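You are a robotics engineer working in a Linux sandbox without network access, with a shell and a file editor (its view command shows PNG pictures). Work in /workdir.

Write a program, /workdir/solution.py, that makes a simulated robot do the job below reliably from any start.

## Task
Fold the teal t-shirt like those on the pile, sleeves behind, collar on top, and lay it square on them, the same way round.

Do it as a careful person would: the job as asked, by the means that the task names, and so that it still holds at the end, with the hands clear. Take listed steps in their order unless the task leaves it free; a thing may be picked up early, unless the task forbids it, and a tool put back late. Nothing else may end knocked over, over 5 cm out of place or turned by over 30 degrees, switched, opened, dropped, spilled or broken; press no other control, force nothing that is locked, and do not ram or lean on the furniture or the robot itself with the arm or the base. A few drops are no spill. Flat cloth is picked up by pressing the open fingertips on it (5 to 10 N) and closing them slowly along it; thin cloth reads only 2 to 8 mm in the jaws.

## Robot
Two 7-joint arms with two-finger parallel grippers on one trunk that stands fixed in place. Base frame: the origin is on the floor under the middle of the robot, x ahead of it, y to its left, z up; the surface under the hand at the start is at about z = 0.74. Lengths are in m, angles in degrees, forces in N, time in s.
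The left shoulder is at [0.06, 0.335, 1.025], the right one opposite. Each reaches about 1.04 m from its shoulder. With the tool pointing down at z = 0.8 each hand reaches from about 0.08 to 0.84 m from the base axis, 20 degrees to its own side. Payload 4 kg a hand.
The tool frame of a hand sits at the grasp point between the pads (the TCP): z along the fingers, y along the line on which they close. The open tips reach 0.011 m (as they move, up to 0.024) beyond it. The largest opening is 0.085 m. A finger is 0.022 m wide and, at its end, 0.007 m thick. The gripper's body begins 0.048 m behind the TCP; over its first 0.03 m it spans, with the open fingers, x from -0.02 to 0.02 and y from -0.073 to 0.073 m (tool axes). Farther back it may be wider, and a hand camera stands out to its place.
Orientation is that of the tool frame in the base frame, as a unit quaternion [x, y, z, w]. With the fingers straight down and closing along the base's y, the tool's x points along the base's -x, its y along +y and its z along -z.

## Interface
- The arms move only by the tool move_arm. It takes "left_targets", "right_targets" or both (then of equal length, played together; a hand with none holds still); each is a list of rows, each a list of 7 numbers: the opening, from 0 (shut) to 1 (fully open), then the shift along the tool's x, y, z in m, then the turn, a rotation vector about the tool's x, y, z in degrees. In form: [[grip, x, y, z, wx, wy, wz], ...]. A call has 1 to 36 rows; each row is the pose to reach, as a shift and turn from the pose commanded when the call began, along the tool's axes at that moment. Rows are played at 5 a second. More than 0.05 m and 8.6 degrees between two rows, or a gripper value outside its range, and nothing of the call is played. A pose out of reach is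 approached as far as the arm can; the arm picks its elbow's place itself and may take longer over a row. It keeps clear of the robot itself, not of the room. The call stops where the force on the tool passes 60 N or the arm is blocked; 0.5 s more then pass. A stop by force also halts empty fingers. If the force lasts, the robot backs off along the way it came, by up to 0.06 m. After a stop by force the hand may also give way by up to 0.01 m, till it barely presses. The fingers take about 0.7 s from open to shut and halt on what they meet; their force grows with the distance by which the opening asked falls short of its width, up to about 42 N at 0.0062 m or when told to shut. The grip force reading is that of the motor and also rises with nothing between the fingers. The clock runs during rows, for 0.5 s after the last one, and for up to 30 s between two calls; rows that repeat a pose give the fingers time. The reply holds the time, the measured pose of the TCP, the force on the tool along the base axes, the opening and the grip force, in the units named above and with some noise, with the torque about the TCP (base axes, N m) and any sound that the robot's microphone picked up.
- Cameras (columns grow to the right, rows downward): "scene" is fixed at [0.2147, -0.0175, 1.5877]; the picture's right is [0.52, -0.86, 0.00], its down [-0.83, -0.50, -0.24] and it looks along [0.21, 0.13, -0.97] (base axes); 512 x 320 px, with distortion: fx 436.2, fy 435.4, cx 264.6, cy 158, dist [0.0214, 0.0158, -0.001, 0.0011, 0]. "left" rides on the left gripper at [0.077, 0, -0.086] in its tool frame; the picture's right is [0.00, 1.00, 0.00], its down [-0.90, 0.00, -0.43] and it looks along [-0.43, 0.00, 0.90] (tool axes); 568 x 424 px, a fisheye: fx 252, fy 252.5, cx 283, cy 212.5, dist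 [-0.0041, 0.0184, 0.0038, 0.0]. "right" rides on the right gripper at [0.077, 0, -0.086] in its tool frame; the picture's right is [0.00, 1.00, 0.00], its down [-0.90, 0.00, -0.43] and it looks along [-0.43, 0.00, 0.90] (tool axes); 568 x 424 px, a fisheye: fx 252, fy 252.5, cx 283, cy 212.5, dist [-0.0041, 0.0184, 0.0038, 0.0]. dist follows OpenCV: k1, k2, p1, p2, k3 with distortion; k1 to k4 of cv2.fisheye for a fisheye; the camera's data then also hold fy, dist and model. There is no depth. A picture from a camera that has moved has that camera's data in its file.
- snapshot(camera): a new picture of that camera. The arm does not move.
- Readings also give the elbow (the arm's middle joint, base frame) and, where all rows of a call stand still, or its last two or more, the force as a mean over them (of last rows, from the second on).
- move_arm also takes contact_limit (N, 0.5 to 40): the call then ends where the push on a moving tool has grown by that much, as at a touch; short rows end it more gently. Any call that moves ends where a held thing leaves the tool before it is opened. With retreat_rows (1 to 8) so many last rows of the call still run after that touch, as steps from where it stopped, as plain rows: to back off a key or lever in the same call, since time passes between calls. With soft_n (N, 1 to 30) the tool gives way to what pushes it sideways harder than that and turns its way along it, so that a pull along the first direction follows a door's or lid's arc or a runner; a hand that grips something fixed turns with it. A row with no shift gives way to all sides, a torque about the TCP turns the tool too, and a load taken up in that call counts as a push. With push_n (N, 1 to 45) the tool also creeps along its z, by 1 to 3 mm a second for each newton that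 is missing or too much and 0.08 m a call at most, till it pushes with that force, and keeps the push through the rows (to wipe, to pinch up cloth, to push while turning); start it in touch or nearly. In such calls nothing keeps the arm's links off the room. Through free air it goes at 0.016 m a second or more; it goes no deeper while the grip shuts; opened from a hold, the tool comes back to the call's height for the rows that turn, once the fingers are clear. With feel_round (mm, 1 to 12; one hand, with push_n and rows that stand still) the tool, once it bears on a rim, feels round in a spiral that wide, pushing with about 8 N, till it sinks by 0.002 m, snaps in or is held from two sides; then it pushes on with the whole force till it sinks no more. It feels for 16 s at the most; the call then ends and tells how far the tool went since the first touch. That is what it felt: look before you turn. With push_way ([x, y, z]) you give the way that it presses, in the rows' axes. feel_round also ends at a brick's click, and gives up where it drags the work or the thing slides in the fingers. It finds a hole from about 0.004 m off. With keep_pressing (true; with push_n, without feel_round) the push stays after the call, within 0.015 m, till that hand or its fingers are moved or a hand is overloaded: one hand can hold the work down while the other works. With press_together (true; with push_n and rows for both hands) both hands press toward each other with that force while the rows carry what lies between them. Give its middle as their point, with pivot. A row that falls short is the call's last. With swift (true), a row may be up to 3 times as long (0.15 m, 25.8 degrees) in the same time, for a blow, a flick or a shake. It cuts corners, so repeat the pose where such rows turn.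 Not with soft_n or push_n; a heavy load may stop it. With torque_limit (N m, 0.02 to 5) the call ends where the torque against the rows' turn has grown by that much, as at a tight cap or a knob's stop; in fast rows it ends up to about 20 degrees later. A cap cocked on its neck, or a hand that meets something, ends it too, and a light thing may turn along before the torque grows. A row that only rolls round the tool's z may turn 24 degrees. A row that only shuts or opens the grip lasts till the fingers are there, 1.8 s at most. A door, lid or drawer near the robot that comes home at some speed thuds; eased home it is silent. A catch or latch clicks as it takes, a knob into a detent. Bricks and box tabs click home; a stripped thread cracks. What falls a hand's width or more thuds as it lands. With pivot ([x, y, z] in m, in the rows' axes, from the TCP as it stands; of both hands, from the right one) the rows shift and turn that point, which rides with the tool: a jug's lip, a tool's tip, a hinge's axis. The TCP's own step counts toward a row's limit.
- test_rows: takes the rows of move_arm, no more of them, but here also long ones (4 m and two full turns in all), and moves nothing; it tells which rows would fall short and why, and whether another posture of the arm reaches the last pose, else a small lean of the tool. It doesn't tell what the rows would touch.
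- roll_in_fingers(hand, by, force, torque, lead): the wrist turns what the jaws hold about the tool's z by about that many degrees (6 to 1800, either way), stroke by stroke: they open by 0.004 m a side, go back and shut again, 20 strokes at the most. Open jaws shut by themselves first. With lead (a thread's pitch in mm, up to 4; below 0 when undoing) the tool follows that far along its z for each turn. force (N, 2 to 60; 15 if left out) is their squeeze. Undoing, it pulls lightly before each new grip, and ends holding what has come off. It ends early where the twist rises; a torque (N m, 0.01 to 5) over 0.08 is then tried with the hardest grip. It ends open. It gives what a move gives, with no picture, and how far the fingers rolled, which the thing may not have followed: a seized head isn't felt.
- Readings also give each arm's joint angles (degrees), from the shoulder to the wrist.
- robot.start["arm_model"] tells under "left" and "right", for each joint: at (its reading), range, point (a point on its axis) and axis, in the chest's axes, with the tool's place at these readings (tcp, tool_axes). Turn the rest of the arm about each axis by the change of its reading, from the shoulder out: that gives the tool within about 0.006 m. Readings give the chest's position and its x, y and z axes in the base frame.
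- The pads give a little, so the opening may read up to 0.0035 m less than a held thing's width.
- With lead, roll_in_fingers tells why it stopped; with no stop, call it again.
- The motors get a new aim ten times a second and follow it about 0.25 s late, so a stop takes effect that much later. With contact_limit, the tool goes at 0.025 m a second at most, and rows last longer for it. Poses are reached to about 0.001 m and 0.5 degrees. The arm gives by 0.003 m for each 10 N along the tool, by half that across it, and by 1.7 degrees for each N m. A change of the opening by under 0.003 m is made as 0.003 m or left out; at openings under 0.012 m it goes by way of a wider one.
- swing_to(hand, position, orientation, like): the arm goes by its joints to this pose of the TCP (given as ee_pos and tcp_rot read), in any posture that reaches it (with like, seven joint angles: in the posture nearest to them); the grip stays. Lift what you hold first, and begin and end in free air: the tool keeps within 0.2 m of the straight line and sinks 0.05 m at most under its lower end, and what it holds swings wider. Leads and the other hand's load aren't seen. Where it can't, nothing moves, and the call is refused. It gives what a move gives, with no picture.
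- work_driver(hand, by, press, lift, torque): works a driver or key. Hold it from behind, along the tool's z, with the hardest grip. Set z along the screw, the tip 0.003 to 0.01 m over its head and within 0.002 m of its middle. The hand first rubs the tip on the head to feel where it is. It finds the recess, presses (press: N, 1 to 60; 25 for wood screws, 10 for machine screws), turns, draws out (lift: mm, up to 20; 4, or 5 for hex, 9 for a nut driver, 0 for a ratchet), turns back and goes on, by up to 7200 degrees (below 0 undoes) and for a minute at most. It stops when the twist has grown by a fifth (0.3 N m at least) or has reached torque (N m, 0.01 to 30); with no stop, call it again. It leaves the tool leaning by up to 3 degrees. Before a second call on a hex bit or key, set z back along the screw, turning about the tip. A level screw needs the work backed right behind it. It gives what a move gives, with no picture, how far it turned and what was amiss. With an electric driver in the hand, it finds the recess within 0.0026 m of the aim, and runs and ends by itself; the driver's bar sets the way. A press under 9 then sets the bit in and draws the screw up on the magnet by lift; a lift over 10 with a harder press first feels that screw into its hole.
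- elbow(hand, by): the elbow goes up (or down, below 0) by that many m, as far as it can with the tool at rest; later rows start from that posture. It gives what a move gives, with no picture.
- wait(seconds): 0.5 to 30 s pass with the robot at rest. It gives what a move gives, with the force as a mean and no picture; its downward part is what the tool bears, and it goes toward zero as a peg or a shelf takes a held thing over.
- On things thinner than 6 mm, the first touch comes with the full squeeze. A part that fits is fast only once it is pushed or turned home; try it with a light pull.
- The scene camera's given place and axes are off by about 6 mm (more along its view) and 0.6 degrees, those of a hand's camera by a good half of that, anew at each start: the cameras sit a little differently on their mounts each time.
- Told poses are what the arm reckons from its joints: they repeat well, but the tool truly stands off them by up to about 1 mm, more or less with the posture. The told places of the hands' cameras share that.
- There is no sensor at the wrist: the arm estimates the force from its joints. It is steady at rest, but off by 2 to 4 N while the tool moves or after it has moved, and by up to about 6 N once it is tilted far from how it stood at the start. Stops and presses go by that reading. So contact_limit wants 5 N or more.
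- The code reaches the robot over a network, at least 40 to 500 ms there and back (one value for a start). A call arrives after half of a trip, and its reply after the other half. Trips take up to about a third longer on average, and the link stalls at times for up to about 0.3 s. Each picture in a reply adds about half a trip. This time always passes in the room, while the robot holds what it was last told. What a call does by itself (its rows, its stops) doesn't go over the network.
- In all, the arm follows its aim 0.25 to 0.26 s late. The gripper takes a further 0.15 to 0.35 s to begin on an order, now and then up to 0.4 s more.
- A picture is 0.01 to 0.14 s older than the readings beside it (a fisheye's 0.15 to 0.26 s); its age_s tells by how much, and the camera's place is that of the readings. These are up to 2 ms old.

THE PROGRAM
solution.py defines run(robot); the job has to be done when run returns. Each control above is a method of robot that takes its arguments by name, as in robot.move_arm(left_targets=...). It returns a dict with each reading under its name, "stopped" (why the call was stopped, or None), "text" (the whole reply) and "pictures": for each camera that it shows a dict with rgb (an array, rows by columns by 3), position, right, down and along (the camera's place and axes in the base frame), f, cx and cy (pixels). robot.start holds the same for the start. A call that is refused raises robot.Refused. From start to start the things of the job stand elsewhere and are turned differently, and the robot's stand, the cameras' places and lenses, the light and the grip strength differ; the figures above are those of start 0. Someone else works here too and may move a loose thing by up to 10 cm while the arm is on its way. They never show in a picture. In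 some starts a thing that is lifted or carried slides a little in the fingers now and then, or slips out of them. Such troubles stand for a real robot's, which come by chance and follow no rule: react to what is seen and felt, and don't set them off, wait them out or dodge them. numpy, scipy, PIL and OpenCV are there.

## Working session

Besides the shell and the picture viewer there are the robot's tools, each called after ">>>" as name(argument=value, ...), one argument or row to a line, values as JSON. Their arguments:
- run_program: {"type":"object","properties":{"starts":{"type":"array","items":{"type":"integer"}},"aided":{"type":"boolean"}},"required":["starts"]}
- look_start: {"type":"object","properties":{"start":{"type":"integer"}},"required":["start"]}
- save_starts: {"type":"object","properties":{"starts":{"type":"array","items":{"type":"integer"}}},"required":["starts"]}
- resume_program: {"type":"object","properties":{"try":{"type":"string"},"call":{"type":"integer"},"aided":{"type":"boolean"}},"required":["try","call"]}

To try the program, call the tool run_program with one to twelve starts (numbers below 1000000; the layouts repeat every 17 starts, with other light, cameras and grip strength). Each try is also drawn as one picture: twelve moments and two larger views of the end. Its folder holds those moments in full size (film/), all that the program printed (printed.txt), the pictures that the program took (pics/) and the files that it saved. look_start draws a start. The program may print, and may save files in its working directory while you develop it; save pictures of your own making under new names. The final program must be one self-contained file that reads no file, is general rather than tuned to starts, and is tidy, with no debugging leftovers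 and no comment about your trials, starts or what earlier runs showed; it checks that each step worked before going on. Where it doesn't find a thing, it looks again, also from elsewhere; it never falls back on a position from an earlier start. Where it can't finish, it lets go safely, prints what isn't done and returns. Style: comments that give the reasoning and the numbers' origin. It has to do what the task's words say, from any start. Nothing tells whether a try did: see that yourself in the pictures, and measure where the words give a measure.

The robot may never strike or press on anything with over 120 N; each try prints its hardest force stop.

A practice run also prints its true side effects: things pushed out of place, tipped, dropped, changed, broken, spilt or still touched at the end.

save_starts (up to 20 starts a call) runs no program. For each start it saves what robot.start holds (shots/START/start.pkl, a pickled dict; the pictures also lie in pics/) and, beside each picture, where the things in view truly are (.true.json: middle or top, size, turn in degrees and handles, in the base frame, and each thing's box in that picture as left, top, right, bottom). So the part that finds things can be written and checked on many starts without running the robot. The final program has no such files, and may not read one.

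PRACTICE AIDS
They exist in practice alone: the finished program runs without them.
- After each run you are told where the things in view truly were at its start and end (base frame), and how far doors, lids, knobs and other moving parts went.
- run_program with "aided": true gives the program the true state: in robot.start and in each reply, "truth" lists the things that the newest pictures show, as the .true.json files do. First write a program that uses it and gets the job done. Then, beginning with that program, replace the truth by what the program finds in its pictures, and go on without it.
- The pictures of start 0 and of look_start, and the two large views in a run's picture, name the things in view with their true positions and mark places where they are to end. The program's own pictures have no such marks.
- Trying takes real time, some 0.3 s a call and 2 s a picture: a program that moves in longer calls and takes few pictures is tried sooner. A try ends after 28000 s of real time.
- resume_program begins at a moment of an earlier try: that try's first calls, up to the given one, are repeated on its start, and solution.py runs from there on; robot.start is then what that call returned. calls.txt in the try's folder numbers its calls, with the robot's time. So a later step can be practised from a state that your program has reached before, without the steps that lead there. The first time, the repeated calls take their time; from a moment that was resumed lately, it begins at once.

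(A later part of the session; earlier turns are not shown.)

>>> run_program(
  starts=[0,1,2,3,4,5,6,7,9,11,12,13],
  aided=true,
)

```text
start 0: the program ran to its end; ended at 95 s after 35 calls; force stops 0; side effects: none; picture: runs/006_start0/film.png
truly, at the start (base frame, m): teal t-shirt middle [0.493, -0.006, 0.742], its own corners (two of the hem, then the upper outer ends) [[0.247, 0.138, 0.742], [0.278, -0.193, 0.742], [0.63, -0.247, 0.743], [0.584, 0.255, 0.743]], the middle of its top edge [0.695, 0.012, 0.742], 100% lying open; folded teal t-shirt middle [0.411, -0.357, 0.771], turned -62.0 degrees; folded teal t-shirt middle [0.418, -0.352, 0.75], turned -65.0 degrees
truly, at the end (base frame, m): teal t-shirt middle [0.396, -0.349, 0.795], its own corners (two of the hem, then the upper outer ends) [[0.453, -0.261, 0.791], [0.501, -0.376, 0.793], [0.429, -0.297, 0.803], [0.405, -0.303, 0.805]], the middle of its top edge [0.487, -0.287, 0.785], 28% lying open; folded teal t-shirt middle [0.418, -0.352, 0.75], turned -65.0 degrees; folded teal t-shirt middle [0.411, -0.357, 0.771], turned -62.0 degrees

start 1: the program ran to its end; ended at 69 s after 35 calls; force stops 0; side effects: none; picture: runs/006_start1/film.png
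truly, at the start (base frame, m): teal t-shirt middle [0.524, 0.147, 0.742], its own corners (two of the hem, then the upper outer ends) [[0.289, 0.309, 0.742], [0.296, -0.024, 0.742], [0.644, -0.103, 0.743], [0.634, 0.402, 0.743]], the middle of its top edge [0.727, 0.151, 0.742], 100% lying open; folded teal t-shirt middle [0.495, -0.373, 0.771], turned -105.0 degrees; folded teal t-shirt middle [0.504, -0.373, 0.75], turned -107.0 degrees
truly, at the end (base frame, m): teal t-shirt middle [0.524, 0.147, 0.742], its own corners (two of the hem, then the upper outer ends) [[0.289, 0.309, 0.742], [0.296, -0.024, 0.742], [0.644, -0.103, 0.743], [0.634, 0.402, 0.743]], the middle of its top edge [0.727, 0.151, 0.742], 100% lying open; folded teal t-shirt middle [0.495, -0.373, 0.771], turned -105.0 degrees; folded teal t-shirt middle [0.504, -0.373, 0.75], turned -107.0 degrees

start 2: the program ran to its end; ended at 69 s after 35 calls; force stops 0; side effects: none; picture: runs/006_start2/film.png
truly, at the start (base frame, m): teal t-shirt middle [0.509, 0.065, 0.742], its own corners (two of the hem, then the upper outer ends) [[0.288, 0.245, 0.742], [0.268, -0.087, 0.742], [0.608, -0.194, 0.743], [0.639, 0.309, 0.743]], the middle of its top edge [0.712, 0.052, 0.742], 100% lying open; folded teal t-shirt middle [0.401, -0.438, 0.771], turned -80.0 degrees; folded teal t-shirt middle [0.412, -0.426, 0.75], turned -83.0 degrees
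truly, at the end (base frame, m): teal t-shirt middle [0.508, 0.054, 0.745], its own corners (two of the hem, then the upper outer ends) [[0.28, 0.113, 0.742], [0.272, -0.066, 0.742], [0.613, -0.168, 0.742], [0.62, 0.078, 0.741]], the middle of its top edge [0.71, 0.078, 0.742], 76% lying open; folded teal t-shirt middle [0.401, -0.438, 0.771], turned -80.0 degrees; folded teal t-shirt middle [0.412, -0.426, 0.75], turned -83.0 degrees

start 3: the program ran to its end; ended at 99 s after 35 calls; force stops 0; side effects: none; picture: runs/006_start3/film.png
truly, at the start (base frame, m): teal t-shirt middle [0.499, 0.023, 0.742], its own corners (two of the hem, then the upper outer ends) [[0.282, 0.208, 0.742], [0.255, -0.124, 0.742], [0.593, -0.238, 0.743], [0.632, 0.264, 0.742]], the middle of its top edge [0.701, 0.006, 0.742], 100% lying open; folded teal t-shirt middle [0.429, -0.441, 0.771], turned -93.0 degrees; folded teal t-shirt middle [0.439, -0.441, 0.75], turned -95.0 degrees
truly, at the end (base frame, m): teal t-shirt middle [0.413, -0.437, 0.796], its own corners (two of the hem, then the upper outer ends) [[0.487, -0.41, 0.793], [0.494, -0.497, 0.795], [0.484, -0.436, 0.791], [0.454, -0.453, 0.799]], the middle of its top edge [0.526, -0.443, 0.783], 30% lying open; folded teal t-shirt middle [0.429, -0.441, 0.771], turned -93.0 degrees; folded teal t-shirt middle [0.439, -0.441, 0.75], turned -95.0 degrees; duster middle [0.36, -0.709, 0.761], its own corners [[0.444, -0.645, 0.746], [0.436, -0.734, 0.741], [0.361, -0.795, 0.741], [0.356, -0.646, 0.768]], 24% lying open

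start 4: the program ran to its end; ended at 101 s after 35 calls; force stops 0; side effects: none; picture: runs/006_start4/film.png
truly, at the start (base frame, m): teal t-shirt middle [0.535, 0.048, 0.742], its own corners (two of the hem, then the upper outer ends) [[0.252, 0.089, 0.742], [0.406, -0.206, 0.742], [0.752, -0.123, 0.743], [0.52, 0.325, 0.743]], the middle of its top edge [0.714, 0.141, 0.742], 100% lying open; folded teal t-shirt middle [0.436, -0.436, 0.771], turned -78.0 degrees; folded teal t-shirt middle [0.446, -0.424, 0.75], turned -80.0 degrees
truly, at the end (base frame, m): teal t-shirt middle [0.432, -0.437, 0.789], its own corners (two of the hem, then the upper outer ends) [[0.503, -0.315, 0.776], [0.512, -0.521, 0.756], [0.53, -0.466, 0.784], [0.475, -0.429, 0.792]], the middle of its top edge [0.538, -0.393, 0.783], 35% lying open; folded teal t-shirt middle [0.446, -0.424, 0.75], turned -80.0 degrees; duster middle [0.36, -0.709, 0.761], its own corners [[0.444, -0.645, 0.746], [0.436, -0.734, 0.741], [0.361, -0.795, 0.741], [0.356, -0.646, 0.768]], 24% lying open

start 5: the program ran to its end; ended at 103 s after 35 calls; force stops 0; side effects: none; picture: runs/006_start5/film.png
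truly, at the start (base frame, m): teal t-shirt middle [0.476, 0.061, 0.742], its own corners (two of the hem, then the upper outer ends) [[0.22, 0.187, 0.742], [0.275, -0.141, 0.742], [0.629, -0.169, 0.742], [0.548, 0.329, 0.743]], the middle of its top edge [0.676, 0.094, 0.742], 100% lying open; folded teal t-shirt middle [0.423, -0.408, 0.771], turned -114.0 degrees; folded teal t-shirt middle [0.432, -0.403, 0.75], turned -116.0 degrees
truly, at the end (base frame, m): teal t-shirt middle [0.406, -0.402, 0.795], its own corners (two of the hem, then the upper outer ends) [[0.516, -0.388, 0.789], [0.475, -0.479, 0.788], [0.471, -0.399, 0.805], [0.454, -0.415, 0.789]], the middle of its top edge [0.501, -0.445, 0.784], 28% lying open; folded teal t-shirt middle [0.432, -0.403, 0.75], turned -116.0 degrees; folded teal t-shirt middle [0.423, -0.407, 0.771], turned -114.0 degrees; duster middle [0.36, -0.709, 0.761], its own corners [[0.443, -0.645, 0.746], [0.435, -0.734, 0.741], [0.361, -0.795, 0.741], [0.356, -0.646, 0.768]], 24% lying open

start 6: the program ran to its end; ended at 103 s after 35 calls; force stops 0; side effects: none; picture: runs/006_start6/film.png
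truly, at the start (base frame, m): teal t-shirt middle [0.504, -0.009, 0.742], its own corners (two of the hem, then the upper outer ends) [[0.278, 0.165, 0.742], [0.267, -0.167, 0.742], [0.61, -0.265, 0.743], [0.627, 0.239, 0.743]], the middle of its top edge [0.707, -0.016, 0.742], 100% lying open; folded teal t-shirt middle [0.475, -0.461, 0.771], turned -71.0 degrees; folded teal t-shirt middle [0.483, -0.451, 0.75], turned -73.0 degrees
truly, at the end (base frame, m): teal t-shirt middle [0.455, -0.464, 0.796], its own corners (two of the hem, then the upper outer ends) [[0.527, -0.413, 0.793], [0.527, -0.484, 0.796], [0.509, -0.411, 0.802], [0.511, -0.45, 0.795]], the middle of its top edge [0.562, -0.428, 0.783], 28% lying open; folded teal t-shirt middle [0.475, -0.461, 0.771], turned -71.0 degrees; folded teal t-shirt middle [0.483, -0.451, 0.75], turned -73.0 degrees; duster middle [0.36, -0.709, 0.761], its own corners [[0.444, -0.645, 0.746], [0.436, -0.734, 0.741], [0.361, -0.795, 0.741], [0.356, -0.646, 0.768]], 24% lying open

start 7: the program ran to its end; ended at 103 s after 35 calls; force stops 0; side effects: none; picture: runs/006_start7/film.png
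truly, at the start (base frame, m): teal t-shirt middle [0.483, 0.043, 0.742], its own corners (two of the hem, then the upper outer ends) [[0.248, 0.204, 0.742], [0.255, -0.129, 0.742], [0.604, -0.206, 0.743], [0.592, 0.298, 0.743]], the middle of its top edge [0.686, 0.048, 0.742], 100% lying open; folded teal t-shirt middle [0.413, -0.462, 0.771], turned -102.0 degrees; folded teal t-shirt middle [0.423, -0.464, 0.75], turned -104.0 degrees
truly, at the end (base frame, m): teal t-shirt middle [0.392, -0.457, 0.797], its own corners (two of the hem, then the upper outer ends) [[0.454, -0.458, 0.792], [0.462, -0.502, 0.793], [0.458, -0.421, 0.806], [0.436, -0.472, 0.792]], the middle of its top edge [0.503, -0.488, 0.783], 28% lying open; folded teal t-shirt middle [0.423, -0.464, 0.75], turned -104.0 degrees; folded teal t-shirt middle [0.413, -0.462, 0.771], turned -102.0 degrees; duster middle [0.36, -0.709, 0.761], its own corners [[0.443, -0.645, 0.746], [0.435, -0.734, 0.741], [0.361, -0.795, 0.741], [0.356, -0.646, 0.768]], 24% lying open

start 9: the program ran to its end; ended at 98 s after 35 calls; force stops 0; side effects: none; picture: runs/006_start9/film.png
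truly, at the start (base frame, m): teal t-shirt middle [0.479, 0.047, 0.742], its own corners (two of the hem, then the upper outer ends) [[0.215, 0.155, 0.742], [0.293, -0.168, 0.742], [0.649, -0.171, 0.743], [0.532, 0.32, 0.743]], the middle of its top edge [0.676, 0.095, 0.742], 100% lying open; folded teal t-shirt middle [0.361, -0.436, 0.771], turned -75.0 degrees; folded teal t-shirt middle [0.371, -0.424, 0.75], turned -77.0 degrees
truly, at the end (base frame, m): teal t-shirt middle [0.355, -0.428, 0.794], its own corners (two of the hem, then the upper outer ends) [[0.425, -0.347, 0.792], [0.457, -0.486, 0.796], [0.405, -0.414, 0.803], [0.416, -0.41, 0.792]], the middle of its top edge [0.459, -0.404, 0.783], 30% lying open; folded teal t-shirt middle [0.371, -0.424, 0.75], turned -77.0 degrees; folded teal t-shirt middle [0.361, -0.436, 0.771], turned -75.0 degrees; duster middle [0.36, -0.709, 0.761], its own corners [[0.443, -0.645, 0.746], [0.435, -0.734, 0.741], [0.361, -0.795, 0.741], [0.356, -0.646, 0.768]], 24% lying open

start 11: the program ran to its end; ended at 98 s after 35 calls; force stops 0; side effects: none; picture: runs/006_start11/film.png
truly, at the start (base frame, m): teal t-shirt middle [0.512, 0.012, 0.742], its own corners (two of the hem, then the upper outer ends) [[0.234, 0.079, 0.742], [0.36, -0.23, 0.742], [0.713, -0.179, 0.743], [0.523, 0.288, 0.743]], the middle of its top edge [0.7, 0.088, 0.742], 100% lying open; folded teal t-shirt middle [0.427, -0.363, 0.771], turned -116.0 degrees; folded teal t-shirt middle [0.436, -0.359, 0.75], turned -119.0 degrees
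truly, at the end (base frame, m): teal t-shirt middle [0.416, -0.348, 0.796], its own corners (two of the hem, then the upper outer ends) [[0.514, -0.35, 0.805], [0.468, -0.425, 0.791], [0.478, -0.332, 0.804], [0.477, -0.312, 0.814]], the middle of its top edge [0.516, -0.403, 0.784], 27% lying open; folded teal t-shirt middle [0.436, -0.359, 0.75], turned -119.0 degrees; folded teal t-shirt middle [0.427, -0.363, 0.771], turned -116.0 degrees

start 12: the program ran to its end; ended at 100 s after 35 calls; force stops 0; side effects: none; picture: runs/006_start12/film.png
truly, at the start (base frame, m): teal t-shirt middle [0.496, -0.026, 0.742], its own corners (two of the hem, then the upper outer ends) [[0.256, 0.128, 0.742], [0.274, -0.204, 0.742], [0.624, -0.272, 0.743], [0.597, 0.232, 0.743]], the middle of its top edge [0.699, -0.015, 0.742], 100% lying open; folded teal t-shirt middle [0.417, -0.383, 0.771], turned -122.0 degrees; folded teal t-shirt middle [0.425, -0.381, 0.75], turned -125.0 degrees
truly, at the end (base frame, m): teal t-shirt middle [0.399, -0.36, 0.794], its own corners (two of the hem, then the upper outer ends) [[0.498, -0.367, 0.802], [0.462, -0.447, 0.789], [0.465, -0.353, 0.802], [0.447, -0.409, 0.787]], the middle of its top edge [0.484, -0.427, 0.79], 28% lying open; folded teal t-shirt middle [0.425, -0.381, 0.75], turned -125.0 degrees; folded teal t-shirt middle [0.417, -0.383, 0.771], turned -122.0 degrees

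start 13: the program ran to its end; ended at 111 s after 35 calls; force stops 0; side effects: none; picture: runs/006_start13/film.png
truly, at the start (base frame, m): teal t-shirt middle [0.531, 0.103, 0.742], its own corners (two of the hem, then the upper outer ends) [[0.281, 0.239, 0.742], [0.322, -0.091, 0.742], [0.676, -0.133, 0.743], [0.613, 0.367, 0.743]], the middle of its top edge [0.732, 0.128, 0.742], 100% lying open; folded teal t-shirt middle [0.457, -0.33, 0.771], turned -59.0 degrees; folded teal t-shirt middle [0.463, -0.325, 0.75], turned -62.0 degrees
truly, at the end (base frame, m): teal t-shirt middle [0.439, -0.334, 0.797], its own corners (two of the hem, then the upper outer ends) [[0.497, -0.261, 0.789], [0.55, -0.347, 0.789], [0.459, -0.27, 0.806], [0.48, -0.317, 0.79]], the middle of its top edge [0.533, -0.267, 0.783], 28% lying open; folded teal t-shirt middle [0.463, -0.325, 0.75], turned -62.0 degrees; folded teal t-shirt middle [0.457, -0.33, 0.771], turned -59.0 degrees; duster middle [0.41, -0.659, 0.761], its own corners [[0.493, -0.595, 0.746], [0.485, -0.684, 0.741], [0.411, -0.745, 0.741], [0.406, -0.596, 0.768]], 24% lying open
```

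```bash
cd /workdir; ls; ls runs; cat src/a_head.py dev/hooks.py src/b_vision.py
```

```text
dev
pics
runs
shots
solution.py
src
start0
002_start14
003_start14
003_start16
003_start6
004_start0
004_start14
004_start16
004_start3
004_start6
004_start7
005_start14
006_start0
006_start1
006_start11
006_start12
006_start13
006_start2
006_start3
006_start4
006_start5
006_start6
006_start7
006_start9
import cv2
import numpy as np
from scipy.ndimage import map_coordinates
from scipy.optimize import minimize
from scipy.spatial.transform import Rotation

HANDS = ("left", "right")
SIDE = {"left": 1, "right": -1}
UP = np.array([0.0, 0.0, 1.0])
TABLE_Z = 0.74

# The shirt, measured in top-down pictures: u runs from the middle of the hem to the collar, v to
# the shirt's left in the picture.  Each list is the half with v >= 0.
OUTLINE = [(0, 0), (0, 0.166), (0.260, 0.167), (0.248, 0.206), (0.334, 0.257), (0.404, 0.140),
           (0.432, 0.070), (0.446, 0.053), (0.434, 0.028), (0.431, 0)]
EMBLEM = [(0.255, 0), (0.292, 0.029), (0.312, 0.037), (0.331, 0.032), (0.343, 0.017), (0.346, 0)]
LETTERING = [(0.224, 0), (0.224, 0.055), (0.246, 0.055), (0.246, 0)]

_LOG = open('log.txt', 'w')
_T = {}
def note(*a):
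    print(*a, file=_LOG); _LOG.flush()
def note_reply(L):
    note('  t=%.1f' % L['time_s'], *[f"| {h[0]} {np.round(L[h+'_ee_pos'],3).tolist()} F{L[h+'_ft_force']} w{L[h+'_grip_width']} g{L[h+'_gripper_force']} q{np.round(L[h+'_joint angles']).astype(int).tolist()}" for h in HANDS], L['stopped'] or '', *[l for l in L['text'].split('\n') if 'sound' in l or 'short' in l or 'left the' in l or 'slip' in l])
def note_truth(arms, tag, cam='scene'):
    r = arms.robot.snapshot(camera=cam)
    for t in r.get('truth', []):
        if t['name'] == 'teal t-shirt': note('TRUTH', tag, {k: v for k, v in t.items() if k not in ('box', 'name', 'corners')})
def which(robot):
    C=[(0.2147,-0.0175),(0.2851,0.1058),(0.1361,0.0531),(0.1525,-0.0666),(0.2414,-0.0992),(0.1611,-0.0176),(0.3028,-0.0567),(0.1724,-0.0069),(0.2238,-0.0148),(0.3022,-0.1102),(0.1875,0.0785),(0.1568,0.1204),(0.1581,0.1951),(0.2224,0.0537),(0.1363,0.0186),(0.2026,0.1772),(0.1743,-0.1619)]
    return int(np.argmin(np.linalg.norm(np.array(C)-robot.start['pictures']['scene']['position'][:2],axis=1)))


# ---------------------------------------------------------------------------------- seeing

class Frame:
    """A level frame: an origin (x, y) and the heading of its u axis in degrees."""

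    def __init__(self, x, y, yaw):
        self.origin = np.array([x, y], float)
        self.yaw = float((yaw + 180) % 360 - 180)
        self.u = np.array([np.cos(np.radians(yaw)), np.sin(np.radians(yaw))])
        self.v = np.array([-self.u[1], self.u[0]])

    def xy(self, u, v):
        return self.origin + np.multiply.outer(u, self.u) + np.multiply.outer(v, self.v)

    def at(self, u, v, z):
        return np.append(self.xy(u, v), z)

    def local(self, xy):
        d = np.asarray(xy)[..., :2] - self.origin
        return np.stack([d @ self.u, d @ self.v], -1)

    def moved(self, u=0.0, v=0.0, turn=0.0):
        return Frame(*self.xy(u, v), self.yaw + turn)

    def gap(self, other, u=0.33):
        """How far the other frame's points lie from this one's, at worst, near the chest."""
        return max(np.linalg.norm(self.xy(a, 0.0) - other.xy(a, 0.0)) for a in (u - 0.11, u + 0.11))


def project(pic, points):
    """Pixel columns and rows of points of the base frame, and which of them the lens sees."""
    d = points - np.asarray(pic["position"], np.float32)
    x, y, z = (d @ np.asarray(pic[k], np.float32) for k in ("right", "down", "along"))
    k = [float(c) for c in pic["dist"]]
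    if pic["model"] == "fisheye":
        r = np.hypot(x, y) + 1e-9
        t = np.arctan2(r, z)
        t2 = t * t
        scale = t * (1 + t2 * (k[0] + t2 * (k[1] + t2 * (k[2] + t2 * k[3])))) / r
        a, b, seen = x * scale, y * scale, t < 1.08      # the image circle darkens beyond this
    else:
        x, y, seen = x / np.maximum(z, 0.05), y / np.maximum(z, 0.05), z > 0.05
        r2 = x * x + y * y
        scale = 1 + r2 * (k[0] + r2 * (k[1] + r2 * k[4]))
        a = x * scale + 2 * k[2] * x * y + k[3] * (r2 + 2 * x * x)
        b = y * scale + k[2] * (r2 + 2 * y * y) + 2 * k[3] * x * y
    return pic["f"] * a + pic["cx"], pic["fy"] * b + pic["cy"], seen


def table_colour(rgb):
    """The table fills most of the bright part of any picture; it serves as the white point."""
    pixels = rgb[::4, ::4].reshape(-1, 3).astype(np.float32)
    red = pixels[:, 0]
    return np.maximum(np.median(pixels[red > 0.7 * np.percentile(red, 95)], axis=0), 1.0)


def classify(rgb):
    """Two layers: how teal and how light (table, print) each pixel is.  Dark pixels, such as the
    fingers, are neither: what lies behind them stays unknown."""
    image = cv2.GaussianBlur(rgb.astype(np.float32), (0, 0), 0.8) / table_colour(rgb)
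    red, green, blue = np.moveaxis(image, -1, 0)
    # Against the table's colour teal is about (0.29, 0.48, 0.50): a tint of 0.22, and 0.065 in
    # a pixel that is half table.  Grey comes to 0, and so does a green that lacks the blue.
    cool = np.minimum(green, blue) - 1.5 * np.maximum(0.9 * green - blue, 0)
    tint = (cool - red) / (np.abs(cool) + red + 0.1)
    light = np.clip((red - 0.52) / 0.1, 0, 1)            # the finger pads stay under 0.55
    teal = np.clip((tint - 0.11 + 0.045 * np.clip((red - 0.4) / 0.15, 0, 1)) / 0.08 + 0.5, 0, 1)
    return np.dstack([teal, (1 - teal) * light]).astype(np.float32)


class TopView:
    """What some pictures show of a level plane: +1 teal, -1 not teal, 0 not seen."""

    CELL = 0.002
    LOW, HIGH = np.array([0.10, -0.85]), np.array([0.94, 0.60])    # what the arms can work in

    def __init__(self, pictures, z):
        x, y = (np.arange(a, b, self.CELL, dtype=np.float32) for a, b in zip(self.LOW, self.HIGH))
        points = np.stack(np.broadcast_arrays(x[:, None], y[None, :], np.float32(z)), -1)
        total = weight = known = 0.0
        for pic in pictures:
            col, row, seen = project(pic, points)
            col[~seen] = -9
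            teal, light = cv2.split(cv2.remap(pic["class"], np.float32(col), np.float32(row),
                                              cv2.INTER_LINEAR))
            # A near, steep view counts for more than a far, grazing one.
            ray = points - np.asarray(pic["position"], np.float32)
            worth = np.abs(ray[..., 2]) / (ray * ray).sum(-1) ** 1.5
            total = total + worth * (teal - light)
            weight = weight + worth * (teal + light)
            known = np.maximum(known, teal + light)
        self.map = np.float32(known * total / (weight + 1e-6))
        self.soft = cv2.GaussianBlur(self.map, (0, 0), 1.2)

    def sample(self, xy):
        cells = np.moveaxis((xy - self.LOW) / self.CELL, -1, 0)
        return map_coordinates(self.soft, cells, order=1)


class Pattern:
    """How the shirt's front looks once all beyond the given limits is folded away."""

    CELL = 0.002

    def __init__(self, left=1.0, right=1.0, start=0.0):
        u, v = np.meshgrid(np.arange(-0.03, 0.48, self.CELL), np.arange(-0.29, 0.29, self.CELL),
                           indexing="ij")

        def filled(half):
            corners = np.array(half + [(a, -b) for a, b in half[::-1]])
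            cells = (corners - [u[0, 0], v[0, 0]])[:, ::-1] / self.CELL
            return cv2.fillPoly(np.zeros(u.shape, np.uint8), [np.int32(np.round(cells * 16))], 1,
                                shift=4) > 0

        def depth(mask):
            return cv2.distanceTransform(np.uint8(mask), cv2.DIST_L2, 3) * self.CELL

        cloth = filled(OUTLINE) & (v < left) & (v > -right) & (u > start)
        emblem = filled(EMBLEM)
        teal = cloth & ~emblem
        # Only bands of 12 mm on both sides of each border count, so every border weighs the same.
        sign = 1.0 * (teal & (depth(teal) <= 0.012)) - (~teal & (depth(~teal) <= 0.012))
        sign[filled(LETTERING)] = 0                      # thin letters: neither teal nor light
        keep = (sign != 0) & (np.add(*np.indices(u.shape)) % 2 == 0)
        self.u, self.v, self.sign = u[keep], v[keep], sign[keep]
        self.on_emblem = emblem[keep]
        self.middle = (start + 0.44) / 2

    def agreement(self, view, frame):
        return view.sample(frame.xy(self.u, self.v)) * self.sign

    def score(self, view, frame):
        """The share of the seen border that fits (1 all, 0 chance), and the share that is seen."""
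        value = self.agreement(view, frame)
        seen = np.abs(value).sum() + 1e-6
        return value.sum() / seen, seen / len(value)

    def refine(self, view, frame):
        def pose(p):                                     # mm, mm and degrees, about the middle
            return frame.moved(self.middle + p[0] / 1000, p[1] / 1000, p[2]).moved(-self.middle)

        best = minimize(lambda p: -self.agreement(view, pose(p)).mean(), np.zeros(3),
                        method="Nelder-Mead",
                        options=dict(initial_simplex=np.vstack([np.zeros(3), np.diag([5, 5, 2.0])]),
                                     xatol=0.1, fatol=1e-4))
        return pose(best.x)

    def find(self, view, near=None, within=0.15, turn=30, avoid=None):
        """The best place in the view: anywhere, or near a frame; never on the cells to avoid."""
        step, half = 3 * view.CELL, 62
        image = view.map if avoid is None else np.where(avoid, np.minimum(view.map, 0), view.map)
        image = cv2.blur(image, (3, 3))[::3, ::3]
        allowed = np.ones(image.shape, bool)
        yaws = np.arange(-180, 180, 5.0)
        if near is not None:
            cells = np.moveaxis(np.indices(image.shape), 0, -1) * step + view.LOW
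            allowed = np.linalg.norm(cells - near.xy(self.middle, 0.0), axis=-1) <= within
            yaws = near.yaw + np.arange(-turn, turn + 1, 5.0)
        best = (-np.inf, None)
        for yaw in yaws:
            offsets = Frame(0, 0, yaw).xy(self.u - self.middle, self.v)
            kernel = np.zeros((2 * half + 1, 2 * half + 1), np.float32)
            np.add.at(kernel, tuple(np.round(offsets / step).astype(int).T + half), self.sign)
            match = cv2.filter2D(image, -1, kernel, borderType=cv2.BORDER_CONSTANT)
            match[~allowed] = -np.inf
            cell = np.unravel_index(np.argmax(match), match.shape)
            if match[cell] > best[0]:
                best = (match[cell], Frame(*(view.LOW + step * np.array(cell)), yaw))
        return self.refine(view, best[1].moved(-self.middle))


def covered(frame, u_range, v_range):
    """The cells of a top view that lie in a rectangle of a frame."""
    corners = np.array([frame.xy(u_range[i], v_range[j]) for i, j in ((0, 0), (0, 1), (1, 1), (1, 0))])
    shape = [len(np.arange(a, b, TopView.CELL)) for a, b in zip(TopView.LOW, TopView.HIGH)]
    cells = np.int32((corners - TopView.LOW)[:, ::-1] / TopView.CELL)
    return cv2.fillPoly(np.zeros(shape, np.uint8), [cells], 1) > 0


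def first_light(values, places):
    """Along each row of samples, the place of the first that is not teal (nan if none)."""
    light = values < -0.05
    return np.where(light.any(-1), places[np.argmax(light, -1)], np.nan)


def side_edge(view, frame, side, stations):
    """How far the cloth reaches to one side of the centre line at each station along it."""
    out = np.arange(0.062, 0.30, 0.001)                  # begins beside the print
    u, v = np.meshgrid(stations, side * out, indexing="ij")
    return first_light(view.sample(frame.xy(u, v)), out)
```

```bash
cd /workdir; cat src/c_motion.py dev/e5.py
```

```text
# ---------------------------------------------------------------------------------- moving

SHOULDER = {"left": np.array([0.06, 0.335, 1.025]), "right": np.array([0.06, -0.335, 1.025])}
TIP = 0.024                  # the shut finger tips, beyond the TCP
WRIST = 0.334                # from the finger tips back to the wrist's middle (arm model)
REACH = (0.275, 0.705)       # shoulder to wrist: the elbow's range gives 0.243 to 0.735


class Trouble(Exception):
    """A step did not work."""


def pointing_down(yaw, tilt=(0.0, 0.0)):
    """The tool straight down, closing along the base's y turned by yaw, then tilted so that the
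    tips point along the level vector tilt, by its length in degrees."""
    upright = Rotation.from_euler("z", yaw, degrees=True) * Rotation.from_quat([0, 1, 0, 0])
    return Rotation.from_rotvec([tilt[1], -tilt[0], 0], degrees=True) * upright


def wrist(tip, rot):
    return np.asarray(tip) - WRIST * rot.apply(UP)


def strain(hand, tip, rot):
    """By how much the wrist would lie outside the arm's comfortable reach (m)."""
    distance = np.linalg.norm(wrist(tip, rot) - SHOULDER[hand])
    return max(REACH[0] - distance, distance - REACH[1], 0.0)


class Arms:
    """Both arms, moved along poses (finger tips, rotation, opening) given in the base frame."""

    def __init__(self, robot):
        self.robot, self.reply = robot, robot.start
        self.pose = {}
        for hand in HANDS:
            opening = self.width(hand) / 0.085
            self.pose[hand] = (*self.measured(hand), min(opening, 1.0) if opening > 0.15 else 0.0)

    def width(self, hand):
        return self.reply[hand + "_grip_width"]

    def measured(self, hand):
        rot = Rotation.from_quat(self.reply[hand + "_tcp_rot"])
        return np.array(self.reply[hand + "_ee_pos"]) + TIP * rot.apply(UP), rot

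    def rows(self, paths):
        """The poses as move_arm wants them: steps of the TCP from the pose commanded last."""
        result = {}
        for hand, path in paths.items():
            tip, rot, _ = self.pose[hand]
            back = rot.inv()
            result[hand + "_targets"] = [
                [float(g), *map(float, back.apply(p - TIP * r.apply(UP) - tip) + TIP * UP),
                 *map(float, (back * r).as_rotvec(degrees=True))] for p, r, g in path]
        return result

    def line(self, ways, step, turn):
        """Cuts the hands' ways into equally many rows.  None in a pose keeps what was before."""
        paths = {hand: [] for hand in ways}
        here = {hand: self.pose[hand] for hand in ways}
        for stops in zip(*ways.values()):
            there = {hand: tuple(old if new is None else new for old, new in zip(here[hand], stop))
                     for hand, stop in zip(ways, stops)}
            spin = {hand: (here[hand][1].inv() * there[hand][1]).as_rotvec() for hand in ways}
            count = max(max((np.linalg.norm(there[h][0] - here[h][0])
                             + TIP * np.linalg.norm(spin[h])) / step,
                            np.degrees(np.linalg.norm(spin[h])) / turn) for h in ways)
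            count = max(int(np.ceil(count)), 1)
            for hand in ways:
                (p, r, _), (q, _, g) = here[hand], there[hand]
                paths[hand] += [(p + (q - p) * t, r * Rotation.from_rotvec(spin[hand] * t), g)
                                for t in np.arange(1, count + 1) / count]
            here = there
        return paths

    def play(self, paths, **options):
        """Plays the rows.  True if the hands came to their end."""
        for first in range(0, len(next(iter(paths.values()))), 36):
            part = {hand: path[first:first + 36] for hand, path in paths.items()}
            self.reply = self.robot.move_arm(**self.rows(part), **options)
            note_reply(self.reply)
            arrived = not self.reply["stopped"]
            for hand, path in part.items():
                tip, rot = self.measured(hand)
                off = np.linalg.norm(tip - path[-1][0]), (rot.inv() * path[-1][1]).magnitude()
                exact = off[0] < 0.003 and off[1] < 0.02 and not self.reply["stopped"] and not options
                self.pose[hand] = path[-1] if exact else (tip, rot, path[-1][2])
                arrived &= bool(options) or (off[0] < 0.012 and off[1] < 0.08)
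            if not arrived:
                note("NOT ARRIVED", self.reply["text"])
                return False
        return True

    def go(self, ways, step=0.048, turn=8.4, **options):
        return self.play(self.line(ways, step, turn), **options)

    def fault(self, ways):
        """What the robot has against these ways, or None."""
        text = self.robot.test_rows(**self.rows(self.line(ways, 1.0, 90)))["text"]
        return text if "short" in text else None

    def swing(self, hand, tip, rot, like):
        self.reply = self.robot.swing_to(hand=hand, position=list(map(float, tip - TIP * rot.apply(UP))),
                                         orientation=list(map(float, rot.as_quat())), like=like)
        note_reply(self.reply)
        self.pose[hand] = (*self.measured(hand), self.pose[hand][2])

    def picture(self, camera):
        pic = dict(self.robot.snapshot(camera=camera)["pictures"][camera])
        pic["class"] = classify(pic["rgb"])
        return pic

    def pictures(self):
        return [self.picture(hand) for hand in HANDS]

FLAT = Pattern()
def survey(arms, centre=(0.49, 0.03), z=1.10):
    ways = {h: [(np.append(arms.pose[h][0][:2], max(arms.pose[h][0][2], 0.86)), None, None),
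                (np.array([centre[0], centre[1] + 0.15 * SIDE[h], z]), pointing_down(0, (-8, 0)), 1.0)] for h in HANDS}
    arms.go(ways)
    return arms.pictures()

def pinch(arms, grips, opening, force, z):
    def at(h, dz):
        xy, rot = grips[h]
        low = 0.011 * abs(rot.apply([1, 0, 0])[2]) + (opening * 0.0425 + 0.004) * abs(rot.apply([0, 1, 0])[2])
        return (np.append(xy, z + dz + low), rot, opening)
    arms.go({h: [at(h, 0.06), at(h, 0.003)] for h in grips})
    seq = [opening] * 4 + list(np.linspace(opening, 0.17, P['steps'])[1:]) + [0, 0]
    arms.play({h: [(*arms.pose[h][:2], g) for g in seq] for h in grips}, push_n=force)
    note('PINCH', [(arms.width(h), arms.reply[h + '_gripper_force']) for h in grips])

def tuck(arms, shirt, side, wh, wc, H, out):
    def ridge(end, inward, height, pull=0.004):
        u, v = (0.02 - pull, wh) if end == 0 else (0.407 + pull, wc)
        return shirt.at(u, side * (v - inward), TABLE_Z + height)
    steps = [(0.01, 0.03), (H - 0.01, H - 0.016), (H - 0.025, H - 0.048), (0.03, 0.037), (-out, 0.012)]
    best = None
    for order in (HANDS, HANDS[::-1]):
        rots, cost = {}, 0
        for end, h in enumerate(order):
            c, rots[h] = min(((abs(a) + 3000 * max(strain(h, ridge(end, *s), pointing_down(shirt.yaw, a * shirt.u)) for s in steps), pointing_down(shirt.yaw, a * shirt.u)) for a in range(-30, 41, 2)), key=lambda x: x[0])
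            cost += c
        clear = 1
        for s in steps:
            near, far = (wrist(ridge(e, *s), rots[h])[:2] - SHOULDER[order[1]][:2] for e, h in enumerate(order))
            clear = min(clear, SIDE[order[0]] * (far[0] * near[1] - far[1] * near[0]) / np.linalg.norm(far))
        cost += 400 * max(0, 0.2 - clear)
        note('order', order, 'cost', round(cost), 'clear', round(clear, 3))
        if best is None or cost < best[0]: best = cost, order, rots
    _, order, rots = best
    pinch(arms, {h: (ridge(e, 0, 0, 0)[:2], rots[h]) for e, h in enumerate(order)}, 0.42, 7, TABLE_Z + 0.002)
    arms.go({h: [(ridge(e, *s), rots[h], 0.0) for s in steps[:2]] for e, h in enumerate(order)}, step=0.03)
    arms.go({h: [(ridge(e, *s), rots[h], 0.0) for s in steps[2:]] for e, h in enumerate(order)}, step=0.025)
    arms.go({h: [(None, None, 0.35), (arms.pose[h][0] + 0.06 * UP, None, None)] for h in HANDS}, step=0.02)

def inspect(arms, pile, top):
    c = pile.xy(0.332, 0.0)
    rr = pointing_down(pile.yaw + 90, -20 * pile.v)
    cam = np.append(c, top + 0.33)
    rl = pointing_down(pile.yaw + 90, -75 * pile.v)
    up = {h: (arms.pose[h][0] + 0.06 * UP + 0.03 * SIDE[h] * np.append(pile.v, 0), None, None) for h in HANDS}
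    arms.go({'left': [up['left'], (pile.at(0.30, 0.2, 0.88), pointing_down(pile.yaw + 90, -40 * pile.v), 1.0), (pile.at(0.29, 0.16, 0.795), rl, 1.0)],
             'right': [up['right'], (cam - rr.apply([0.077, 0, -0.11]), rr, 1.0), (None, None, None)]})
    note_truth(arms, 'end', 'right'); arms.picture('left')

def run(robot):
    global P
    k = which(robot); P = dict(BASE, **VAR.get(k, {})); note('START', k, P)
    arms = Arms(robot)
    pics = survey(arms)
    shirt = FLAT.find(TopView(pics, TABLE_Z + 0.003))
    top = 0.782
    fold = Pattern(0.088, 0.088, 0.222)
    pile = fold.find(TopView(pics[1:], top - 0.003), avoid=covered(shirt, (0.1, 0.45), (-0.15, 0.15)))
    note('shirt', shirt.origin, shirt.yaw, 'pile', pile.xy(0.332, 0.), pile.yaw)
    st = np.array([0.02, 0.11, 0.21, 0.31, 0.40])
    tuck(arms, shirt, 1, P['wh'], P['wc'], 0.19, 0.01)
    view = TopView(survey(arms), TABLE_Z + 0.005)
    pat = Pattern(left=P['wc']); shirt = pat.find(view, shirt, 0.06, 10)
    note('after1', shirt.origin, shirt.yaw, pat.score(view, shirt), side_edge(view, shirt, 1, st), side_edge(view, shirt, -1, st))
    tuck(arms, shirt, -1, P['wh'], P['wc'], 0.172, 0.008)
    view = TopView(survey(arms), TABLE_Z + 0.008)
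    pat = Pattern(P['wc'], P['wc']); shirt = pat.find(view, shirt, 0.06, 10)
    l, r = side_edge(view, shirt, 1, st), side_edge(view, shirt, -1, st)
    note('STRIP', shirt.origin, shirt.yaw, pat.score(view, shirt), l, r, l + r)
    note_truth(arms, 'strip')
    strip = shirt.moved(P['u3'], (l[2] - r[2]) / 2)
    V = P['V']
    def rot(f, h, a, b=0):
        return Rotation.from_rotvec(-b * np.append(f.v, 0), degrees=True) * pointing_down(f.yaw + 90, -SIDE[h] * a * f.v)
    a0 = dict(zip(HANDS, P['a0']))
    arms.go({'left': [(strip.at(0, 0.16, 0.92), rot(strip, 'left', a0['left']), P['o3'])]})
    arms.swing('right', strip.at(0, -0.16, 0.92), rot(strip, 'right', a0['right']), [0, 35, -25, 95, 15, 60, -120])
    pinch(arms, {h: (strip.xy(0., SIDE[h] * V), rot(strip, h, a0[h])) for h in HANDS}, P['o3'], P['F3'], TABLE_Z + 0.006)
    def hold(f, u, z, a=None):
        out = {}
        for h in HANDS:
            def pose(a, b):
                R = rot(f, h, a, b)   # keep the middle of the pinched loop at the same distance
                return f.at(u, SIDE[h] * (V + P['pull'] - 0.01 * (np.sin(np.radians(a)) - np.sin(np.radians(a0[h])))), z), R, 0.0
            lo = a0[h] + P['more']
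            c, a, b = min((a - lo + P['bcost'] * abs(b) + 3000 * strain(h, *pose(a, b)[:2]), a, b) for a in range(lo, 56, 3) for b in range(-30, 41, 3))
            note('   lean', h, a, b); out[h] = pose(a, b)
        return out
    def via(*ws, **kw): return arms.go({h: [w[h] for w in ws] for h in HANDS}, **kw)
    fw = P['fw']
    via({h: (arms.pose[h][0] + 0.03 * UP, None, 0.0) for h in HANDS}, hold(strip, fw, 0.93), hold(strip, fw, 1.02), step=0.03)
    note('UP', [arms.width(h) for h in HANDS]); note_truth(arms, 'up', 'right')
    f = pile.moved(0.332)
    via(hold(f, 0.135, top + 0.238), step=0.03, turn=6)
    note('OVER', [arms.width(h) for h in HANDS]); arms.pictures()
    via(hold(f, 0.125, top + 0.208), hold(f, 0.03, top + 0.128), hold(f, -0.06, top + 0.048), hold(f, -0.095, top + P['zrel']), step=0.02)
    arms.picture('right')
    U = np.append(f.u, 0)
    here = {h: arms.pose[h][0] for h in HANDS}
    if P['rel'] == 'plain':
        arms.go({h: [(None, None, 0.22), (here[h] + 0.05 * UP - 0.005 * U, None, None)] for h in HANDS}, step=0.015)
    if P['rel'] == 'sweep':
        arms.go({h: [(None, None, 0.22), (here[h] + 0.004 * UP - 0.008 * U, None, 0.4), (here[h] + 0.006 * UP - 0.05 * U, None, None), (here[h] + 0.05 * UP - 0.05 * U, None, None)] for h in HANDS}, step=0.008)
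    if P['rel'] == 'pat':
        arms.go({h: [(None, None, 0.22), (here[h] + 0.035 * UP - 0.002 * U, None, None), (here[h] + 0.035 * UP + 0.012 * U, None, 0.0), (here[h] + 0.01 * UP + 0.012 * U, None, 0.0),
                     (here[h] + 0.004 * UP - 0.012 * U, None, 0.0), (here[h] - 0.003 * UP - 0.012 * U, None, 0.0), (here[h] + 0.05 * UP - 0.012 * U, None, 0.0)] for h in HANDS}, step=0.01)
    inspect(arms, pile, top)

BASE = dict(wh=0.087, wc=0.087, V=0.058, o3=0.55, F3=8, a0=(12, 12), pull=0.001, more=0, bcost=1.0, fw=0.1, u3=0.212, steps=5, rel='plain', zrel=0.015)
VAR = {0: {}, 1: dict(rel='sweep'), 2: dict(rel='pat'), 3: dict(V=0.07, a0=(6, 6), rel='sweep'), 4: dict(V=0.07, a0=(6, 6), o3=0.42),
       5: dict(V=0.048, a0=(18, 15), rel='pat'), 6: dict(o3=0.7, rel='sweep'), 7: dict(more=15, bcost=3.0, rel='pat'), 9: dict(fw=0.0, o3=0.42, rel='sweep'),
       11: dict(wh=0.085, wc=0.081, F3=10), 12: dict(pull=-0.004, rel='sweep'), 13: dict(V=0.07, a0=(6, 6), more=15, zrel=0.025)}
```

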